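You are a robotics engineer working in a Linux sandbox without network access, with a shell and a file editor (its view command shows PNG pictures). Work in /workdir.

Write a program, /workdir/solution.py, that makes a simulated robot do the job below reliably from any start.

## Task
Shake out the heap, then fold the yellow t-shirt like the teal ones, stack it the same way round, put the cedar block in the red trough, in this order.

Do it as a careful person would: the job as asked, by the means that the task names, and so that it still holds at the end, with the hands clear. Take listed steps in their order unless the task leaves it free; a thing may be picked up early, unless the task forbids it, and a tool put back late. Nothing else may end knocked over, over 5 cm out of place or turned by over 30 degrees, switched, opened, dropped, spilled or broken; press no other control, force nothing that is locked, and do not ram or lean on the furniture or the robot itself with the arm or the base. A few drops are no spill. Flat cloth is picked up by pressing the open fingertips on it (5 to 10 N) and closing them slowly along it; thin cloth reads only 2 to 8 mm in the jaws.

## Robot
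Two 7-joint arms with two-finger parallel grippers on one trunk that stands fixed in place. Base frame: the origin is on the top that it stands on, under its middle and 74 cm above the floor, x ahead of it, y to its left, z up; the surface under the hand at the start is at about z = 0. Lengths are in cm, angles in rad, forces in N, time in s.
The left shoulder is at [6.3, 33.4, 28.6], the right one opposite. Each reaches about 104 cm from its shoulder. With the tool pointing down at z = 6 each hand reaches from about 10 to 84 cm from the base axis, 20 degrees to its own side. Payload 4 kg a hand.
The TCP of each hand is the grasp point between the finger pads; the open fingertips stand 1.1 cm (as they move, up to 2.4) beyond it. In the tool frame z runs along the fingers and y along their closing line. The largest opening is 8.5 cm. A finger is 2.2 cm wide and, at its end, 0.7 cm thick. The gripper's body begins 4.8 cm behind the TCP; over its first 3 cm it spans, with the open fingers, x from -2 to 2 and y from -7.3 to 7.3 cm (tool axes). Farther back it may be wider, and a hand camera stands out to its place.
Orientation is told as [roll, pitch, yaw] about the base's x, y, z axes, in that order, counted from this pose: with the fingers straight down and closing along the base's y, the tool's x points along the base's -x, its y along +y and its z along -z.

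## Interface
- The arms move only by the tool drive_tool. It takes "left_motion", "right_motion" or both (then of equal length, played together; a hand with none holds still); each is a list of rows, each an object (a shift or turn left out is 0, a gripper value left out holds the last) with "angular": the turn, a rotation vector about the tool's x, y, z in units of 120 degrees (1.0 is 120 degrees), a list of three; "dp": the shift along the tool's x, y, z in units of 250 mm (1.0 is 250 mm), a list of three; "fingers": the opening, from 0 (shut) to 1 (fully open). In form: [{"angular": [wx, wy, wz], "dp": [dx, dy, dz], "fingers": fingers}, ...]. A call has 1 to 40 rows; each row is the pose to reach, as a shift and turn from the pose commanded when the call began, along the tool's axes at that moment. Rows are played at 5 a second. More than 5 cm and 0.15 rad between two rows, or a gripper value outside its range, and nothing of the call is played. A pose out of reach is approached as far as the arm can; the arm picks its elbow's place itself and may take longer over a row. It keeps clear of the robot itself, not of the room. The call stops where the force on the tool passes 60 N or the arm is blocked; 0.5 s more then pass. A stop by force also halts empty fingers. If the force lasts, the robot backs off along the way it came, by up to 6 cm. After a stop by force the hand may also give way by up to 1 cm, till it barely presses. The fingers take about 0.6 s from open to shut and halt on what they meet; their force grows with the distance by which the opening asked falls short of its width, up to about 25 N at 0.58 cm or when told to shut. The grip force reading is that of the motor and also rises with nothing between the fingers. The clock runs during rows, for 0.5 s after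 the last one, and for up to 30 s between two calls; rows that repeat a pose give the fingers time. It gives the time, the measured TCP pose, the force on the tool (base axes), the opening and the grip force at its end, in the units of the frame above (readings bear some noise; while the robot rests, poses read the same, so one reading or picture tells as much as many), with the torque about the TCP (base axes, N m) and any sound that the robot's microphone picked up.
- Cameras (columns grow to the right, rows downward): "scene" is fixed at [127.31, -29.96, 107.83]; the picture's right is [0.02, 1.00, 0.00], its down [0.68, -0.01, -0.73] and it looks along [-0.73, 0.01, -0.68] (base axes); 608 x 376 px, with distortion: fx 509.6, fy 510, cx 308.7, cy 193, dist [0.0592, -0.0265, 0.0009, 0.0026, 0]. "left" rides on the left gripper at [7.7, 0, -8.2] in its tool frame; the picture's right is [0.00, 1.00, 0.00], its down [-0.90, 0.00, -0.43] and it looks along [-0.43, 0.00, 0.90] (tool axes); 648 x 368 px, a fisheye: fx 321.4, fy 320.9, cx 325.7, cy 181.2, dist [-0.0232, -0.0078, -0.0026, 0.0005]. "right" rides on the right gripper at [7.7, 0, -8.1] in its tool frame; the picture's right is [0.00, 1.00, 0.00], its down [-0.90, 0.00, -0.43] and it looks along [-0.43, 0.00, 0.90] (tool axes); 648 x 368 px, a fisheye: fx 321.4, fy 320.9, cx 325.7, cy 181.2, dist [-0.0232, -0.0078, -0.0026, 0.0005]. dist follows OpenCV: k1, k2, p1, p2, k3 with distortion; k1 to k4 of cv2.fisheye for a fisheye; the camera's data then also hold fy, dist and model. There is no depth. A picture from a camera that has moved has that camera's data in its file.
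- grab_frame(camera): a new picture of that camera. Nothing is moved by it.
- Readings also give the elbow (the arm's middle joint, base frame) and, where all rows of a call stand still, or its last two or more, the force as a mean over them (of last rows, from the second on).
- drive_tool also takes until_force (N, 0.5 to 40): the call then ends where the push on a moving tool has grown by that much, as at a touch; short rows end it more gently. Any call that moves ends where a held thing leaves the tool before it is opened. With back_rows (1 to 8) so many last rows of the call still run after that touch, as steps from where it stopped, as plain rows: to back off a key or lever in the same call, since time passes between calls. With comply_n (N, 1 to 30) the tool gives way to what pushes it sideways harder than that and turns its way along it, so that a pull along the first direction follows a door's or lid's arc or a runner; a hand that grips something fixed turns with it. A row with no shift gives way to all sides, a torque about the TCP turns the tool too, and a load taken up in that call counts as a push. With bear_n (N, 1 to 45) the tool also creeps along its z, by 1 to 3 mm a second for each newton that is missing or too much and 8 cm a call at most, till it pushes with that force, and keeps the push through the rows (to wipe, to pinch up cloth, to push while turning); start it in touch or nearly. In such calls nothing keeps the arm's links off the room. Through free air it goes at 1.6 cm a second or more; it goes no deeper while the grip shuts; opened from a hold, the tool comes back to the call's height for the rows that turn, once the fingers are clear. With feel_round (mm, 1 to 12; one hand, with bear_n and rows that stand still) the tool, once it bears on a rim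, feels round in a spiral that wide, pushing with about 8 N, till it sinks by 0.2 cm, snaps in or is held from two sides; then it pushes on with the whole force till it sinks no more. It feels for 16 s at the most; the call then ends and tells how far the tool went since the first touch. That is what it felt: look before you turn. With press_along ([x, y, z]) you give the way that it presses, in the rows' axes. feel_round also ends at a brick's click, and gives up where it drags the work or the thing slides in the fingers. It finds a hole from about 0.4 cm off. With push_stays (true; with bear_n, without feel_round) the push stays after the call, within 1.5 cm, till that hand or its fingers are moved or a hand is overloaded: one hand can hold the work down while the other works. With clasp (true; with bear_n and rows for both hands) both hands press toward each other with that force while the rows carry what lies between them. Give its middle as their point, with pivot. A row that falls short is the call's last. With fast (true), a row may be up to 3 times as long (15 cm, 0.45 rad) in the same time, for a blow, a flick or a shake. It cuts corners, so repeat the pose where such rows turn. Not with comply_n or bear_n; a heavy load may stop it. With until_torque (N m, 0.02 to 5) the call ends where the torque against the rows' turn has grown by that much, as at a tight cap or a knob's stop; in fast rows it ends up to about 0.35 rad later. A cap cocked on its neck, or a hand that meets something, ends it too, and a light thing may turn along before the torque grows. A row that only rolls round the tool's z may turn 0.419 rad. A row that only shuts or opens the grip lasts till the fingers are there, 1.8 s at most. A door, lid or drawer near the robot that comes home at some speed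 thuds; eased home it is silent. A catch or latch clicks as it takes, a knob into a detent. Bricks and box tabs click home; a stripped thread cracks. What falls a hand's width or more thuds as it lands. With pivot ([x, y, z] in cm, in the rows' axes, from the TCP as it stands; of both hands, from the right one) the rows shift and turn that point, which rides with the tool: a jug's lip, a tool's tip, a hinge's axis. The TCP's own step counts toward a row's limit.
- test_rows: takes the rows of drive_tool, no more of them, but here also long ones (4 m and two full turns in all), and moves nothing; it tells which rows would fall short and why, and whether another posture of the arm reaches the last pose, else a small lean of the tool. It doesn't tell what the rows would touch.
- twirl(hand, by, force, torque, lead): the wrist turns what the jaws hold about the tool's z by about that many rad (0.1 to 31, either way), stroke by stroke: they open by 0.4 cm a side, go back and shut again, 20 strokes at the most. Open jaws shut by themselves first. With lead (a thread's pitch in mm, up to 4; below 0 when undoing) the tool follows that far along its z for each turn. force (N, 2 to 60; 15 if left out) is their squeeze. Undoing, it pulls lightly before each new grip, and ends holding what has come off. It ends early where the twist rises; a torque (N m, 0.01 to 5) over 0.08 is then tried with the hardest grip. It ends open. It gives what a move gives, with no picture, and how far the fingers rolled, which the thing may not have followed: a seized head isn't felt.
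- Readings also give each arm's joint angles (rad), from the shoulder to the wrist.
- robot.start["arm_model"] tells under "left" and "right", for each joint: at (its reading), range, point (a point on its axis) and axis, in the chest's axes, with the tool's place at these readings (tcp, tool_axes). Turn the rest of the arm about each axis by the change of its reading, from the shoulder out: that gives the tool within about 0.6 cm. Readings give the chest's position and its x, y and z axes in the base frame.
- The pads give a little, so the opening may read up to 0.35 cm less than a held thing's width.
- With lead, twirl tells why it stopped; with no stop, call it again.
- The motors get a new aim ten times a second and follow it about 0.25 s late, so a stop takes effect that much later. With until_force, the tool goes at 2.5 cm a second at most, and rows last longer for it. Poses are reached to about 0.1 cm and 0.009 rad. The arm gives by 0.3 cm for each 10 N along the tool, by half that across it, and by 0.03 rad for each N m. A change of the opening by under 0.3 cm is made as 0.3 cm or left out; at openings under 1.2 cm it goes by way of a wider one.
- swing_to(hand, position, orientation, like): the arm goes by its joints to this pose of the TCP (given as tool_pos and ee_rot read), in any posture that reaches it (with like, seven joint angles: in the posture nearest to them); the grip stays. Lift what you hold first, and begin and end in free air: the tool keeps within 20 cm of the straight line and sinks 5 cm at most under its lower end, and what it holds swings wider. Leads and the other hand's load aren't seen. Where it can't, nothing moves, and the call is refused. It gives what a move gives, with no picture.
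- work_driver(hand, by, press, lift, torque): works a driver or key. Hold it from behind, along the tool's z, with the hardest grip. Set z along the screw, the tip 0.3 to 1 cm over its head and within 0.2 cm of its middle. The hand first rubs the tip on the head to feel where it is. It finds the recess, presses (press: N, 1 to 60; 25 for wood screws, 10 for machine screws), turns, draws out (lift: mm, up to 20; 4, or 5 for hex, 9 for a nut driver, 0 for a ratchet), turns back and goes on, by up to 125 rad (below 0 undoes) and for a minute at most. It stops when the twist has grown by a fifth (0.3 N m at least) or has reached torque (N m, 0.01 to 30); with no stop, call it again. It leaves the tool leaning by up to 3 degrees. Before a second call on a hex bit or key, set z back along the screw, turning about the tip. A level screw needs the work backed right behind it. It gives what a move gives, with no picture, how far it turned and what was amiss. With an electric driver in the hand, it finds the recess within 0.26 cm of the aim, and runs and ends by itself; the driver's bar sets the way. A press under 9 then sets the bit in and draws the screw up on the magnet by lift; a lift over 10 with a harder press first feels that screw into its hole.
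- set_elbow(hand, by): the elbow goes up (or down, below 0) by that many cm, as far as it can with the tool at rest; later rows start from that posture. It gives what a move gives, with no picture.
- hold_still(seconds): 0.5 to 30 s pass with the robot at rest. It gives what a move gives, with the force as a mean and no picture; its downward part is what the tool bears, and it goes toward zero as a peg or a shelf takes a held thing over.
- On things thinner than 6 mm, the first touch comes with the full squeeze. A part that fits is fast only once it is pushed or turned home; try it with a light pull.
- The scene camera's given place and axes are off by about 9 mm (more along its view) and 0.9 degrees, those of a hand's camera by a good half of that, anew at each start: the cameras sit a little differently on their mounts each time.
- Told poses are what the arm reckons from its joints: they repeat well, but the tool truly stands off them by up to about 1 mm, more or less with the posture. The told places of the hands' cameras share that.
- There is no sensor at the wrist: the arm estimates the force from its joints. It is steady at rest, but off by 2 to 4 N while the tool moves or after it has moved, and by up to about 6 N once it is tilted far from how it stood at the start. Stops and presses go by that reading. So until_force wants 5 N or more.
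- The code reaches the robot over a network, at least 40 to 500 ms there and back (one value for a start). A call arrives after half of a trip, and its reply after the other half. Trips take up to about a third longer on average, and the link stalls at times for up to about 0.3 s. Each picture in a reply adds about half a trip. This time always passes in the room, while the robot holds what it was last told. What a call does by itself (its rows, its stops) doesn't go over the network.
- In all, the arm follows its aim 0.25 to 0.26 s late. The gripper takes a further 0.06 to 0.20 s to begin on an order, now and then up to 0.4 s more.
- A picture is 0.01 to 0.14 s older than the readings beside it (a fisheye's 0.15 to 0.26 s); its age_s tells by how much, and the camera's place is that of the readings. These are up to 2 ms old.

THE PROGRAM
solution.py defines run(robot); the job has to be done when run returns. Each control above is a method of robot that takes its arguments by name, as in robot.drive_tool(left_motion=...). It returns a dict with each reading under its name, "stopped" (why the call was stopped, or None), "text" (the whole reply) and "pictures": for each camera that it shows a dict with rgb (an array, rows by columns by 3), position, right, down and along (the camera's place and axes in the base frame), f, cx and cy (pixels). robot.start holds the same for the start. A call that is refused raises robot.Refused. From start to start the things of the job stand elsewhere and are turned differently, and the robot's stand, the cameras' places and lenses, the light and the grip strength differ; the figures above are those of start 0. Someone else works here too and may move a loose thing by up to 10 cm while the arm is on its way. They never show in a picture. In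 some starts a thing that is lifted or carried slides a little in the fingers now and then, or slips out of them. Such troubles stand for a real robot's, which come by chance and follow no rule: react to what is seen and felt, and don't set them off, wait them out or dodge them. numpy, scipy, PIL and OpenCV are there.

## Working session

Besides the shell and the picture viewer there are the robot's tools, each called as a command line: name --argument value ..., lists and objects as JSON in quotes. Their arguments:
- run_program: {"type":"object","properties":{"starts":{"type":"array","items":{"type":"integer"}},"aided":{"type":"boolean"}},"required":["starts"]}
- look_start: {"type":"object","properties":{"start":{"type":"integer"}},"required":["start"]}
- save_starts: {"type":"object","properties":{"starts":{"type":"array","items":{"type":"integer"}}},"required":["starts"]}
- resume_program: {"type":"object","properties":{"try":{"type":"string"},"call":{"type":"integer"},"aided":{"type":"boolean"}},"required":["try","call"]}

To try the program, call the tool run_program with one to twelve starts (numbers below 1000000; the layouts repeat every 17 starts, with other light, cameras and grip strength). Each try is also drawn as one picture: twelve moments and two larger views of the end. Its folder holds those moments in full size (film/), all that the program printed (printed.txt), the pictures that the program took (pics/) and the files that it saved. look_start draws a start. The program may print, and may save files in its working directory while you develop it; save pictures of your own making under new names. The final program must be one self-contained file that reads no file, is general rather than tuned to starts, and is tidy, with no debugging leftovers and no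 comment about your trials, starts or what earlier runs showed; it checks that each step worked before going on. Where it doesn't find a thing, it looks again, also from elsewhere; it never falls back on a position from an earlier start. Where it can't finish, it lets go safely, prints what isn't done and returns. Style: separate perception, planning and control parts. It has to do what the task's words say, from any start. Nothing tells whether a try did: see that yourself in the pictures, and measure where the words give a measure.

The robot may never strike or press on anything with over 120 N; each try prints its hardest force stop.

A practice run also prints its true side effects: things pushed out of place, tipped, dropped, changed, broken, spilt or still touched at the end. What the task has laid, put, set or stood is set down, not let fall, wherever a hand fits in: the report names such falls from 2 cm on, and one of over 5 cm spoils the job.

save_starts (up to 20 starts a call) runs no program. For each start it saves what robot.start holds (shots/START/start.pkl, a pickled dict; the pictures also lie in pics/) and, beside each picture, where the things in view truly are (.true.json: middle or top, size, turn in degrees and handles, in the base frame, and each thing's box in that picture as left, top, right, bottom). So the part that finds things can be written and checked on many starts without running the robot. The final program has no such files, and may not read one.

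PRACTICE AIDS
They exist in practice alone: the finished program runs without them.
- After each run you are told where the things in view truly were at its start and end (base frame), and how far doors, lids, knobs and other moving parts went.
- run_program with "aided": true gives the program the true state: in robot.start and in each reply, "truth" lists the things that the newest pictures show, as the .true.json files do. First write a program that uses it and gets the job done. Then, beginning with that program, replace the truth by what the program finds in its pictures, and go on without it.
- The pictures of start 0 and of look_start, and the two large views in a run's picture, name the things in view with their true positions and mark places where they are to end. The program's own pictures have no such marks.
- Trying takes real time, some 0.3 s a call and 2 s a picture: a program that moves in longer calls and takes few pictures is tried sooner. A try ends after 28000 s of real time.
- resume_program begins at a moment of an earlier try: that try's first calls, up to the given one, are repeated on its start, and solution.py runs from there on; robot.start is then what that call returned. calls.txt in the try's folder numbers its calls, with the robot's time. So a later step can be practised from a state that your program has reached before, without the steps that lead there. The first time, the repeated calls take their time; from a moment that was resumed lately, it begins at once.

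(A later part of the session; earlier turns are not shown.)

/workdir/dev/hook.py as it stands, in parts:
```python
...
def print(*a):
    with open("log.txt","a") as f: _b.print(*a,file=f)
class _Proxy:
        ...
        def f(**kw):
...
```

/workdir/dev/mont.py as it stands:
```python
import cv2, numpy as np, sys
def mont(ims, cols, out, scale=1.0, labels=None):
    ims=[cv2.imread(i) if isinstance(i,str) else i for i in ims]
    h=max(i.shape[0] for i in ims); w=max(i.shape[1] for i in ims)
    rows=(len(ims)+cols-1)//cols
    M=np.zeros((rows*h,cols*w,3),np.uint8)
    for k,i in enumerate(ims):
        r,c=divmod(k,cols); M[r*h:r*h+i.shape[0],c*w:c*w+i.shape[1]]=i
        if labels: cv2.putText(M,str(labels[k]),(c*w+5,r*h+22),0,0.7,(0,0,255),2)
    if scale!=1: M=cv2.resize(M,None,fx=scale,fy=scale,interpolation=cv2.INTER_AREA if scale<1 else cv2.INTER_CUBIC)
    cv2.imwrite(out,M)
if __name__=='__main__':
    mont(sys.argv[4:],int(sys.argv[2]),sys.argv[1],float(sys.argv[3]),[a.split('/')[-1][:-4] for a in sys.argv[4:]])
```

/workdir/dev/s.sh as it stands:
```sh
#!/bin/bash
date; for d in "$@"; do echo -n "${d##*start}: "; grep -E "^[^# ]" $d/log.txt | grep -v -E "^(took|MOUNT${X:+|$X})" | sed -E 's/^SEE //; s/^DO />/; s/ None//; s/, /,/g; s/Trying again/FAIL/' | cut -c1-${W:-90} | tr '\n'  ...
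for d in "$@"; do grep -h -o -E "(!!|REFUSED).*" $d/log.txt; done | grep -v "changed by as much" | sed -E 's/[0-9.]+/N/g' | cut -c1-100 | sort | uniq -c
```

```bash
cd /workdir; dev/s.sh runs/014*
```

```text
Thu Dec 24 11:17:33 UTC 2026
0: PACKET [34.6,-46.7] 40.4 [16.6,18.7] -0.2 0.9 269 >hang 526 up >hang 522 >hang 589 up >ends 826 0.12 up >shoulders 1111 0.1 up >one side 1129 0.18 up >shoulders 1138 0.08 up >other side 1118 0.12 BODY 1.4 [16.5,22.1] [44.9,30.5,148.7] >fold SIDE True [8.9,9.4,9.8,10.0,10.0,10.1,10.1,10.4,10.1] >fold SIDE True [9.5,9.8,9.9,9.9,9.7,9.4,9.3,9.2,9.1] >fold PACKET [49.1,-7.2] -27.2 [20.1,20.5] 0.2 1.2 PACKET [34.6,-46.8] 40.9 [16.6,18.9] 0.6 1.0 >carry PACKET [34.4,-47.1] 44.1 [19.9,18.6] 1.3 1.6 >block  t509 w1242
1: PACKET [33.6,-48.1] 48.8 [16.7,18.8] 0.1 0.9 272 up >hang 439 up >hang 457 >ends FAIL: the cloth is not in the fingers >hang 515 >hang 573 >hang 452 >hang 506 >ends 683 0.26 up >shoulders FAIL: a hand fell short of its goal 682 0.26 up >one side 945 0.13 >hang 548 >hang 610 0.33 >one side 811 0.36 up >other side 1019 0.33 up >shoulders 1145 0.06 up >other side 1100 0.23 BODY 1.3 [16.7,18.8] [44.7,27.7,144.5] >fold SIDE True [8.7,8.9,9.3,9.6,9.6,9.6,9.5,9.7,9.3] >fold SIDE True [9.2,9.3,9.3,9.5,9.7,9.6,9.7,9.7,9.1] >fold PACKET [45.0,-7.6] -38.2 [19.9,19.1] 0.7 1.0 PACKET [33.6,-48.1] 48.8 [16.7,18.9] 0.2 1.0 >carry PACKET [33.6,-47.9] 49.7 [19.8,19.0] -0.0 0.7 >block CRASH Traceback (most recent call last): <run_path>.StepFailed: the block is not in the fingers  t732 w1916
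    ~~~~~~~~~~^^^^^^^^^^^^^^^^^^^^^^^^^^^^^^^^^^^^
  File "solution.py", line 1102, in move_block
    raise StepFailed("the block is not in the fingers")
<run_path>.StepFailed: the block is not in the fingers

12: PACKET [34.0,-52.0] 46.8 [16.7,18.8] 0.3 0.8 264 up >hang 424 >hang 396 >hang 423 >ends 798 0.06 up >shoulders 1107 0.16 up >other side 1104 0.2 BODY 1.8 [20.7,17.1] [45.2,28.7,152.4] >shoulders 1126 0.12 BODY 0.8 [19.1,17.3] [42.7,31.0,158.5] >fold SIDE True [8.3,8.7,9.1,9.5,9.6,9.6,9.5,9.6,9.3] >fold SIDE True [9.2,9.5,9.6,9.3,9.2,9.3,8.9,9.0,8.8] >fold PACKET [46.6,-5.5] -25.4 [19.7,20.4] 0.4 1.7 PACKET [34.1,-52.0] 46.9 [16.7,19.0] 0.4 0.9 >carry PACKET [33.4,-51.8] 52.8 [19.8,18.5] 1.8 2.3 >block  t463 w1252
14: PACKET [34.7,-46.7] 58.4 [16.6,18.7] 0.1 0.8 274 up >hang 471 >hang 384 >hang 401 >ends 432 >hang 509 up >hang 697 0.24 >sleeves 632 0.21 >hang 520 >hang 370 up >hang 462 >ends 904 0.1 >hem 1048 0.2 up >shoulders 1138 0.14 up >other side 1170 0.05 BODY 0.7 [16.2,22.4] [44.3,28.5,144.3] >fold SIDE False [9.2,9.4,9.9,10.3,10.5,10.5,10.4,10.6,10.5] FAIL: a side fold is crooked 991 0.04 >shoulders 1074 0.03 BODY 0.7 [12.2,21.6] [43.6,31.0,155.2] >hem 1095 0.19 BODY 1.1 [16.7,17.3] [44.5,30.0,156.4] >fold SIDE False [9.1,9.5,10.1,10.6,10.5,10.6,10.5,10.6,10.7] FAIL: a side fold is crooked 943 0.12 >shoulders 1059 0.11 BODY 0.7 [12.2,19.8] [43.8,31.1,155.9] >hem 1097 0.18 BODY 0.7 [16.8,17.0] [44.6,30.0,157.3] >fold SIDE False [9.4,10.1,10.5,10.6,10.5,10.7,10.3,10.4,10.8] FAIL: a side fold is crooked 943 0.15 >shoulders FAIL: the cloth is not in the fingers >hang 583 0.42 >sleeves 602 0.42 >shoulders 1021 0.29 up >other side 991 0.42 >hang CRASH Traceback (most recent call last): <run_path>.StepFailed: the shirt does not come to lie flat  t1026 w2598
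                  ~~~~~~~~~~~~^^^^^^^
  File "solution.py", line 1180, in lay_flat
    raise StepFailed("the shirt does not come to lie flat")
<run_path>.StepFailed: the shirt does not come to lie flat

2: PACKET [34.1,-47.5] 41.8 [16.7,18.8] 0.1 0.9 282 >hang 574 0.41 up >hang 438 up >ends 406 >hang 505 up >hang 589 0.43 >one side 924 0.45 >shoulders 953 0.5 up >other side 940 0.39 >hem 1081 0.21 BODY 1.3 [19.8,16.2] [44.9,29.0,155.5] >fold SIDE True [8.5,9.5,9.9,10.0,10.0,10.0,10.1,9.9,9.6] >fold SIDE True [9.6,9.9,10.0,10.1,10.0,9.5,9.2,9.3,9.3] >fold PACKET [45.1,-7.6] -27.0 [21.0,18.5] -0.8 1.0 PACKET [34.1,-47.5] 42.0 [16.7,19.0] 0.3 1.0 >carry PACKET [33.8,-47.5] 39.7 [20.5,18.4] 0.2 1.2 >block CRASH Traceback (most recent call last): <run_path>.StepFailed: the fingers met something above the block  t556 w1353
    ~~~~~~~~~~^^^^^^^^^^^^^^^^^^^^^^^^^^^^^^^^^^^^
  File "solution.py", line 1099, in move_block
    raise StepFailed("the fingers met something above the block")
<run_path>.StepFailed: the fingers met something above the block

4: PACKET [34.2,-49.2] 52.6 [16.5,18.6] -0.2 0.8 267 >hang 536 up >hang 507 up >hang 479 >ends 715 0.1 >shoulders 1104 0.16 BODY 1.2 [22.0,18.2] [44.5,24.9,147.2] >hem 1136 0.1 BODY 0.7 [19.3,18.8] [44.4,29.7,154.2] >fold SIDE True [9.1,9.2,9.3,9.4,9.3,9.3,9.2,9.2,9.0] >fold SIDE True [8.7,9.0,9.2,9.4,9.5,9.4,9.2,9.3,9.1] >fold PACKET [48.3,-7.9] -26.8 [19.0,21.3] -0.3 1.4 PACKET [34.2,-49.1] 53.0 [16.5,18.8] 0.3 0.9 >carry PACKET [34.3,-48.8] 54.2 [18.6,17.7] 0.3 1.6 >block  t491 w1224
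5: PACKET [33.8,-51.1] 42.9 [16.6,18.7] 0.0 0.8 271 >hang 572 0.44 >sleeves 876 0.07 >other side 1105 0.21 up >shoulders 1085 0.2 BODY 1.3 [17.2,17.8] [42.6,27.3,151.7] >hem 1152 0.11 BODY 0.9 [18.0,18.6] [45.0,29.8,158.1] >fold SIDE True [9.7,9.5,9.7,9.7,9.6,9.4,9.2,9.6,9.3] >fold SIDE True [9.2,9.6,9.8,10.1,10.1,10.0,10.0,10.0,9.2] >fold PACKET [45.1,-8.2] -19.5 [20.0,19.1] 0.5 0.7 PACKET [33.9,-51.0] 43.2 [16.6,18.9] 0.6 0.9 >carry PACKET [33.8,-50.9] 42.6 [19.2,18.5] 1.2 1.1 >block  t439 w985
7: PACKET [33.6,-48.9] 43.6 [16.6,18.9] 0.6 1.0 255 >hang 482 up >hang 493 >hang 493 >ends 758 0.08 >hem 1060 0.13 BODY 1.8 [22.4,14.8] [44.2,30.6,157.5] >shoulders 1166 0.04 BODY 1.0 [21.9,21.3] [43.9,29.8,157.0] >fold SIDE True [9.0,9.1,9.5,9.6,9.8,9.9,9.7,9.7,9.4] >fold SIDE True [8.4,8.7,8.8,8.8,9.1,9.1,9.0,9.1,9.1] >fold PACKET [46.4,-6.5] -26.4 [20.2,20.2] 0.3 0.9 PACKET [33.6,-48.9] 43.3 [16.6,18.9] 0.3 0.8 >carry PACKET [33.7,-48.5] 46.8 [19.7,18.2] 1.7 1.6 >block CRASH Traceback (most recent call last): <run_path>.StepFailed: the block is not in the fingers  t442 w1137
    ~~~~~~~~~~^^^^^^^^^^^^^^^^^^^^^^^^^^^^^^^^^^^^
  File "solution.py", line 1102, in move_block
    raise StepFailed("the block is not in the fingers")
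<run_path>.StepFailed: the block is not in the fingers

9: PACKET [36.0,-48.7] 46.8 [16.5,18.9] 0.6 0.9 255 >hang 431 >hang 444 >hang 469 >ends 613 0.39 >one side FAIL: a hand did not arrive 613 0.39 >other side 1102 0.18 BODY 1.5 [18.7,22.2] [25.9,40.8,-132.1] >shoulders 1165 0.06 BODY 0.7 [17.9,22.2] [44.4,29.2,152.4] >fold SIDE True [9.5,9.4,9.6,9.7,9.6,9.5,9.4,9.7,9.2] >fold SIDE True [9.1,9.2,9.3,9.3,9.2,9.2,9.2,9.1,8.9] >fold PACKET [47.2,-7.7] -24.4 [19.4,20.5] 0.0 1.0 PACKET [36.0,-48.7] 46.9 [16.6,18.9] 0.0 0.9 >carry PACKET [35.5,-48.9] 51.5 [17.8,18.3] 1.6 4.2 >block  t451 w1141
      7 !! left hand out of reach, approached as far as the arm can: row N (row N: joint N at its end (N is 
      4 !! left hand out of reach, approached as far as the arm can: row N (row N: the arm would meet the ot
      2 !! stopped in row N (left hand): the held thing left the tool; the commanded pose is now the measure
      2 REFUSED it found no way there; nothing moved
```

```bash
cd /workdir; L=(); for s in 0 9 12 1 4 7 2 5; do L+=($(ls runs/014_start$s/*_fold.pkl | tail -1)); done; WIN=38,27,15,15 Z=1.5 python3 dev/o.py 4 1.9 "${L[@]}"; cp dev/m0.png dev/m1.png; L=(); for s in 0 9 12 1 4 7 2 5; do L+=($(ls runs/014_start$s/*_stack.pkl | tail -1)); done; WIN=59,-10,15,15 Z=5.5 python3 dev/o.py 4 1.9 "${L[@]}"
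```

```text
(no output)
```

View /workdir/dev/m1.png

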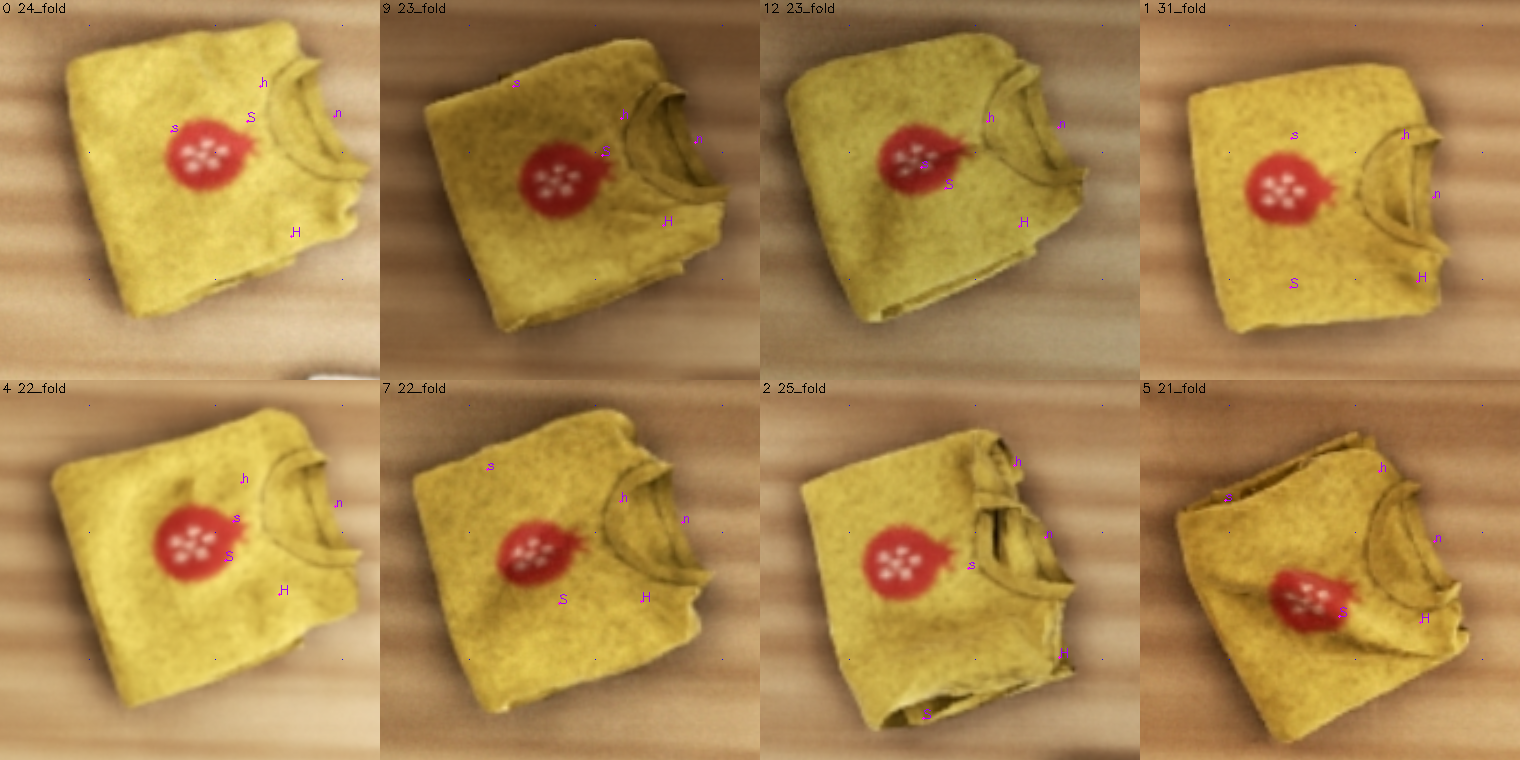

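View /workdir/dev/m0.png

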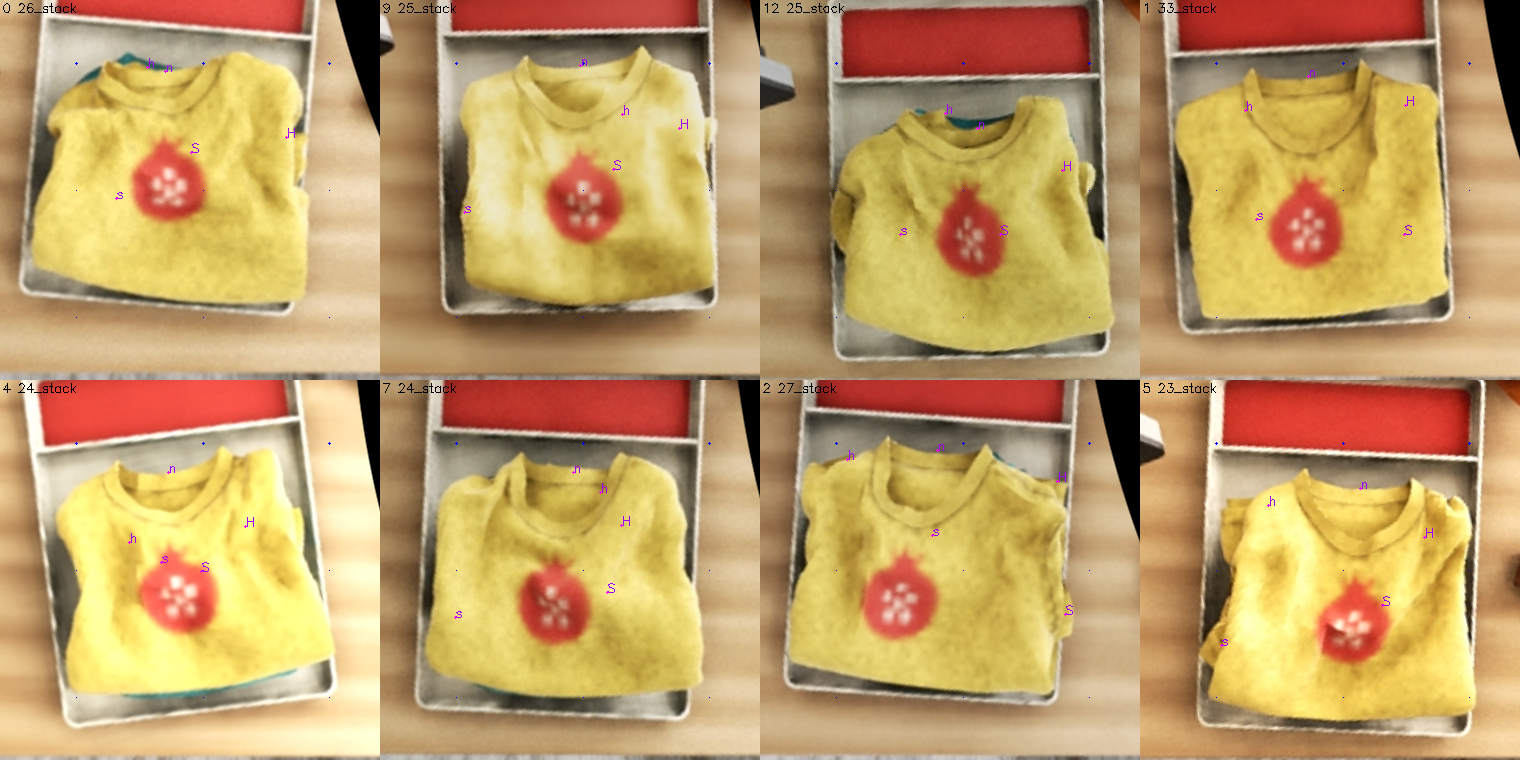

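```bash
cd /workdir; python3 - <<'E'
import pickle,glob
for s in (0,9,12,1,4,7,2,5):
    for tag in ('fold','stack'):
        d=pickle.load(open(sorted(glob.glob(f'runs/014_start{s}/*_{tag}.pkl'))[-1],'rb'))
        for t in d['truth']:
            if t['name'].startswith('yellow'):
                if s==0: print(t)
                else: print(s,tag,t['top_z'],t.get('size'),t['lies_open'])
            elif s==0 and tag=='stack': print(t)
E
ls runs/014_start0 runs/014_start0/film; tail -32 runs/014_start1/log.txt | cut -c1-170 | head -18
```

```text
{'name': 'yellow t-shirt', 'centre': [48.1, -6.4, 1.2], 'corners': [[35.5, -11.4, 1.2], [53.6, -18.9, 0.9], [60.5, -3.3, 1.3], [46.0, 6.0, 2.9]], 'top_z': 4.2, 'own_corners': [[55.7, -5.9, 0.8], [49.0, -16.0, 0.9], [53.0, -7.1, 1.2], [48.2, -3.4, 1.2]], 'lies_open': 0.33, 'neck': [58.1, -11.7, 0.2]}
{'name': 'yellow t-shirt', 'centre': [34.2, -47.8, 6.0], 'corners': [[22.2, -44.3, 5.7], [34.7, -60.9, 5.3], [46.5, -47.2, 5.7], [32.4, -36.1, 4.3]], 'top_z': 9.5, 'own_corners': [[39.1, -39.5, 5.5], [43.0, -51.2, 6.8], [36.8, -46.7, 4.9], [30.1, -45.1, 5.6]], 'lies_open': 0.3, 'neck': [39.9, -40.8, 5.5]}
{'name': 'cedar block', 'centre': [54.4, -55.9, 1.2], 'size': [5.0, 3.6, 2.4], 'yaw': 173.0, 'tilt': 0, 'foot_top_z': [0.0, 2.4]}
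{'name': 'red trough', 'top': [46.8, -35.9, 0.4], 'size': [22.8, 6.8], 'yaw': -50.0}
{'name': 'folded teal t-shirt', 'centre': [34.6, -46.7, 3.4], 'size': [18.0, 19.9, 2.0], 'yaw': -49.0, 'tilt': 0, 'foot_top_z': [2.4, 4.5]}
{'name': 'folded teal t-shirt', 'centre': [34.6, -46.0, 1.4], 'size': [18.0, 19.9, 2.0], 'yaw': -51.0, 'tilt': 0, 'foot_top_z': [0.2, 2.6]}
{'name': 'drawer tray', 'centre': [37.6, -43.7, 0.9], 'size': [24.0, 32.0, 1.8], 'yaw': -50.0, 'tilt': 0, 'foot_top_z': [0.0, 1.8]}
9 fold 3.6 None 0.32
9 stack 9.0 None 0.29
12 fold 3.5 None 0.32
12 stack 9.0 None 0.29
1 fold 4.4 None 0.3
1 stack 8.4 None 0.3
4 fold 3.4 None 0.33
4 stack 9.1 None 0.27
7 fold 4.3 None 0.33
7 stack 9.1 None 0.28
2 fold 5.2 None 0.31
2 stack 8.5 None 0.31
5 fold 4.8 None 0.31
5 stack 9.3 None 0.3
runs/014_start0:
calls.txt
film
film.png
log.txt
pics
printed.txt
s01_scene_.pkl
s02_right_.pkl
s03_right_.pkl
s04_right_.pkl
s05_right_.pkl
s06_right_.pkl
s07_right_.pkl
s08_right_.pkl
s09_right_.pkl
s10_right_.pkl
s11_right_tray.pkl
s12_scene_tray.pkl
s13_left_tray.pkl
s13_left_tray.txt
s14_right_hang.pkl
s14_right_hang.txt
s15_right_hang.pkl
s15_right_hang.txt
s16_right_hang.pkl
s16_right_hang.txt
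s17_right_ends.pkl
s17_right_ends.txt
s18_right_shoulders.pkl
s18_right_shoulders.txt
s19_right_oneside.pkl
s19_right_oneside.txt
s20_right_shoulders.pkl
s20_right_shoulders.txt
s21_right_otherside.pkl
s21_right_otherside.txt
s22_right_fold.pkl
s22_right_fold.txt
s23_right_fold.pkl
s23_right_fold.txt
s24_right_fold.pkl
s25_right_tray.pkl
s26_right_stack.pkl
s27_scene_block.pkl
s28_right_block.pkl
s29_right_block.pkl
s30_right_block.pkl
solution.py

runs/014_start0/film:
00_0s.png
01_24s.png
02_52s.png
03_78s.png
04_102s.png
05_133s.png
06_173s.png
07_219s.png
08_279s.png
09_353s.png
10_441s.png
11_509s.png
#248 drive t703 w1892 l[28.7,-39.3,19.7] f[-1.0,0.3,1.1] o4.82 g0 q[1.2,0.1,-1.7] r[43.0,-51.9,19.7] f[0.0,-0.2,-0.3] o4.79 g0 q[-0.5,-0.5,0.8]
#249 drive t706 w1894 l[35.3,-2.8,30.1] f[-0.2,0.6,2.1] o4.82 g0 q[1.1,0.3,-1.6]
#250 swing t712 w1898 l[30.0,44.0,32.0] f[-0.9,0.2,2.0] o4.82 g0 q[-0.7,-0.2,0.3]
#251 swing t717 w1900 r[29.4,-45.8,29.8] f[-0.4,-1.5,-0.6] o4.79 g0 q[-0.6,-0.0,0.1]
#252 drive t718 w1901 r[29.4,-45.8,29.8] f[-0.4,-1.6,-0.6] o8.5 g0 q[-0.6,-0.0,0.1]
#253 SHOT 33 right stack [[34.4, -39.6, 5.2], [43.6, -48.2, 5.5], [36.3, -55.4, 6.0], [28.9, -46.3, 5.3]] [39.8, -41.2, 4.6] 0.3 8.4
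PACKET [33.6, -47.9] 49.7 [19.8, 19.0] -0.0 0.7
DO block
#254 SHOT 34 scene block [[34.4, -39.6, 5.2], [43.6, -48.2, 5.5], [36.3, -55.4, 6.0], [28.9, -46.3, 5.3]] [39.8, -41.2, 4.6] 0.3 8.4
#255 swing t722 w1906 r[49.4,-57.0,17.8] f[-0.2,-1.3,-0.7] o8.5 g0 q[-0.9,-0.5,-0.4]
#256 SHOT 35 right block [[34.4, -39.6, 5.2], [43.6, -48.2, 5.5], [36.3, -55.4, 6.0], [28.9, -46.3, 5.3]] [39.8, -41.2, 4.6] 0.3 8.4
#257 swing t727 w1910 r[55.4,-59.1,13.0] f[-0.9,-1.5,-0.4] o8.5 g0 q[-0.4,0.1,1.0]
#258 SHOT 36 right block [[34.4, -39.6, 5.2], [43.6, -48.2, 5.5], [36.3, -55.4, 6.0], [28.9, -46.3, 5.3]] [39.8, -41.2, 4.6] 0.3 8.4
#259 drive t729 w1913 r[55.4,-59.0,6.0] f[-1.2,-1.2,0.2] o7.42 g0 q[-0.4,0.1,1.0]
#260 drive t731 w1915 r[55.3,-59.1,2.5] f[-0.4,-1.2,0.5] o7.42 g0 q[-0.5,0.1,1.0]
#261 drive t732 w1916 r[55.3,-59.1,2.5] f[-0.4,-1.2,0.5] o0.0 g24 q[-0.5,0.1,1.0]
CRASH Traceback (most recent call last):
  File "solution.py", line 1301, in run
```

```bash
cd /workdir; python3 - <<'E'
import cv2,glob,numpy as np
im=cv2.imread('runs/014_start0/film.png'); print(im.shape)
ims=[]
for s in (0,9,4,5):
    im=cv2.imread(f'runs/014_start{s}/film.png'); h,w=im.shape[:2]
    ims.append(im[int(h*0.58):])
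cv2.imwrite('dev/m0.png',np.vstack(ims[:2]))
E
for s in 1 2 7 0 4 5 9 12; do python3 - <<E
import pickle,glob
print($s,[ (f.split('/')[-1][:5],[t['centre'] for t in pickle.load(open(f,'rb'))['truth'] if t['name'].startswith('cedar')]) for f in sorted(glob.glob('runs/014_start$s/*_block.pkl'))])
E
done
```

```text
(1000, 1280, 3)
1 [('s34_s', [[55.5, -59.1, 1.2]]), ('s35_r', [[55.5, -59.1, 1.2]]), ('s36_r', [[55.5, -59.1, 1.2]])]
2 [('s28_s', [[48.9, -64.8, 1.2]]), ('s29_r', [[48.9, -64.8, 1.2]]), ('s30_r', [[48.9, -64.8, 1.2]])]
7 [('s25_s', [[56.2, -59.7, 1.2]]), ('s26_r', [[56.2, -59.7, 1.2]]), ('s27_r', [[56.2, -59.7, 1.2]])]
0 [('s27_s', [[54.4, -55.9, 1.2]]), ('s28_r', [[54.4, -55.9, 1.2]]), ('s29_r', [[54.4, -55.9, 1.2]]), ('s30_r', [[47.7, -35.4, 1.6]])]
4 [('s25_s', [[53.6, -62.2, 1.2]]), ('s26_r', [[53.6, -62.2, 1.2]]), ('s27_r', [[53.6, -62.2, 1.2]]), ('s28_r', [[53.6, -62.2, 1.2]]), ('s29_r', [[53.6, -62.2, 1.2]]), ('s30_r', [[43.9, -36.0, 1.6]])]
5 [('s24_s', [[48.4, -62.6, 1.2]]), ('s25_r', [[48.4, -62.6, 1.2]]), ('s26_r', [[48.4, -62.6, 1.2]]), ('s27_r', [[45.6, -39.8, 1.6]])]
9 [('s26_s', [[51.1, -63.8, 1.2]]), ('s27_r', [[51.1, -63.8, 1.2]]), ('s28_r', [[51.1, -63.8, 1.2]]), ('s29_r', [[47.0, -36.8, 1.6]])]
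12 [('s26_s', [[51.8, -61.4, 1.2]]), ('s27_r', [[51.8, -61.4, 1.2]]), ('s28_r', [[51.8, -61.4, 1.2]]), ('s29_r', [[45.1, -40.0, 1.6]])]
```

View /workdir/dev/m0.png

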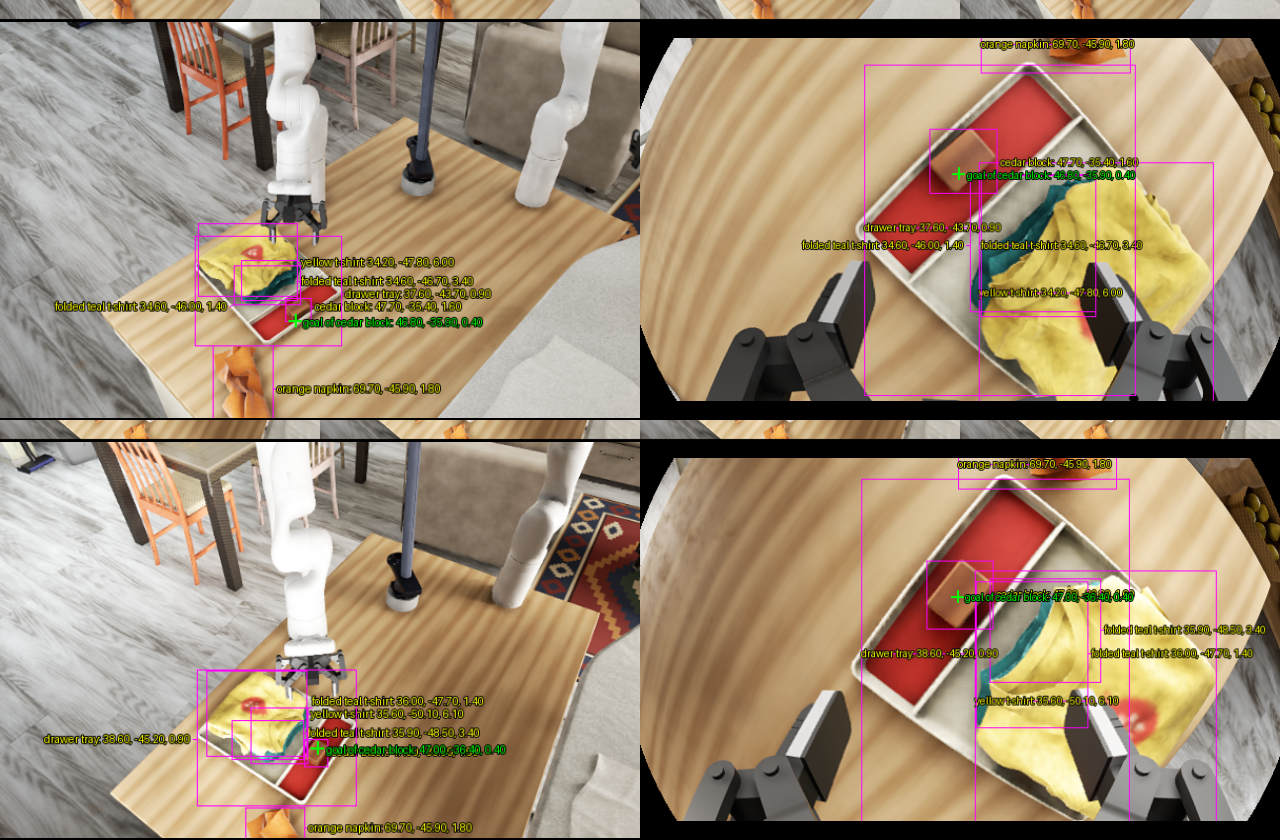

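```bash
cd /workdir; L=(); for s in 0 9 12 1 4 7 2 5; do L+=($(ls runs/014_start$s/*_fold.pkl | tail -2 | head -1)); done; WIN=27,23,24,17 Z=1 python3 dev/o.py 4 1.25 "${L[@]}"; grep -h -B0 "meet the" runs/014*/log.txt | cut -c1-60,150-330; grep -h "at its end" runs/014*/log.txt | cut -c1-90,150-330
```

```text
#109 drive t299 w835 l[41.0,-4.0,19.5] f[-0.6,1.2,1.3] o3.17(row 12: the arm would meet the other arm; short by 0.7 cm and 0.017 rad)
--
#110 drive t301 w837 l[41.0,-3.9,19.8] f[-0.4,1.2,1.1] o8.53row 2: the arm would meet the other arm; short by 1.7 cm and 0.0 rad)
--
#72 drive t200 w501 l[36.5,-6.8,18.7] f[-0.5,-1.5,-0.1] o3.2 (row 13: the arm would meet the other arm; short by 2.5 cm and 0.035 rad)
--
#73 drive t202 w502 l[36.6,-6.8,18.8] f[-0.5,-1.6,-0.4] o8.5(row 2: the arm would meet the other arm; short by 2.0 cm and 0.0 rad)
#157 drive t449 w1398 l[58.3,1.6,16.0] f[-2.5,-1.6,-0.2] o3.2 g0 q[0.5,-0.1,2.2] r[47.0,-2t hand out of reach, approached as far as the arm can: row 6 (row 6: joint 6 at its end (1 is at the shoulder); short by 4.0 cm and 0.0 rad)
#225 drive t643 w1831 l[58.0,1.0,15.7] f[-3.7,-1.3,0.1] o3.24 g0 q[0.5,-0.1,0.7] r[47.2,-2and out of reach, approached as far as the arm can: row 6 (row 6: joint 6 at its end (1 is at the shoulder); short by 4.3 cm and 0.0 rad)
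#267 drive t774 w2063 l[57.8,0.8,15.7] f[-2.6,-1.9,1.1] o3.24 g0 q[0.5,-0.0,0.8] r[47.4,-2hand out of reach, approached as far as the arm can: row 6 (row 6: joint 6 at its end (1 is at the shoulder); short by 4.3 cm and 0.0 rad)
#131 drive t385 w1037 l[58.1,1.3,15.9] f[-2.6,-1.3,1.2] o3.25 g0 q[0.5,-0.1,0.7] r[47.1,-2hand out of reach, approached as far as the arm can: row 6 (row 6: joint 6 at its end (1 is at the shoulder); short by 4.0 cm and 0.0 rad)
#92 drive t284 w726 l[58.0,0.4,15.2] f[3.6,-1.8,-1.3] o3.2 g0 q[0.5,0.0,0.8] r[47.4,-21.9,d out of reach, approached as far as the arm can: row 5 (row 5: joint 6 at its end (1 is at the shoulder); short by 0.4 cm and 0.0 rad)
#85 drive t256 w593 l[57.8,0.5,15.6] f[2.6,0.7,0.2] o3.17 g0 q[0.5,-0.1,0.9] r[47.4,-22.1, out of reach, approached as far as the arm can: row 6 (row 6: joint 6 at its end (1 is at the shoulder); short by 4.5 cm and 0.0 rad)
#79 drive t231 w636 l[57.2,-0.9,14.6] f[0.1,-0.9,0.3] o3.2 g0 q[0.6,-0.0,1.0] r[48.0,-20.6nd out of reach, approached as far as the arm can: row 5 (row 5: joint 6 at its end (1 is at the shoulder); short by 1.0 cm and 0.0 rad)
```

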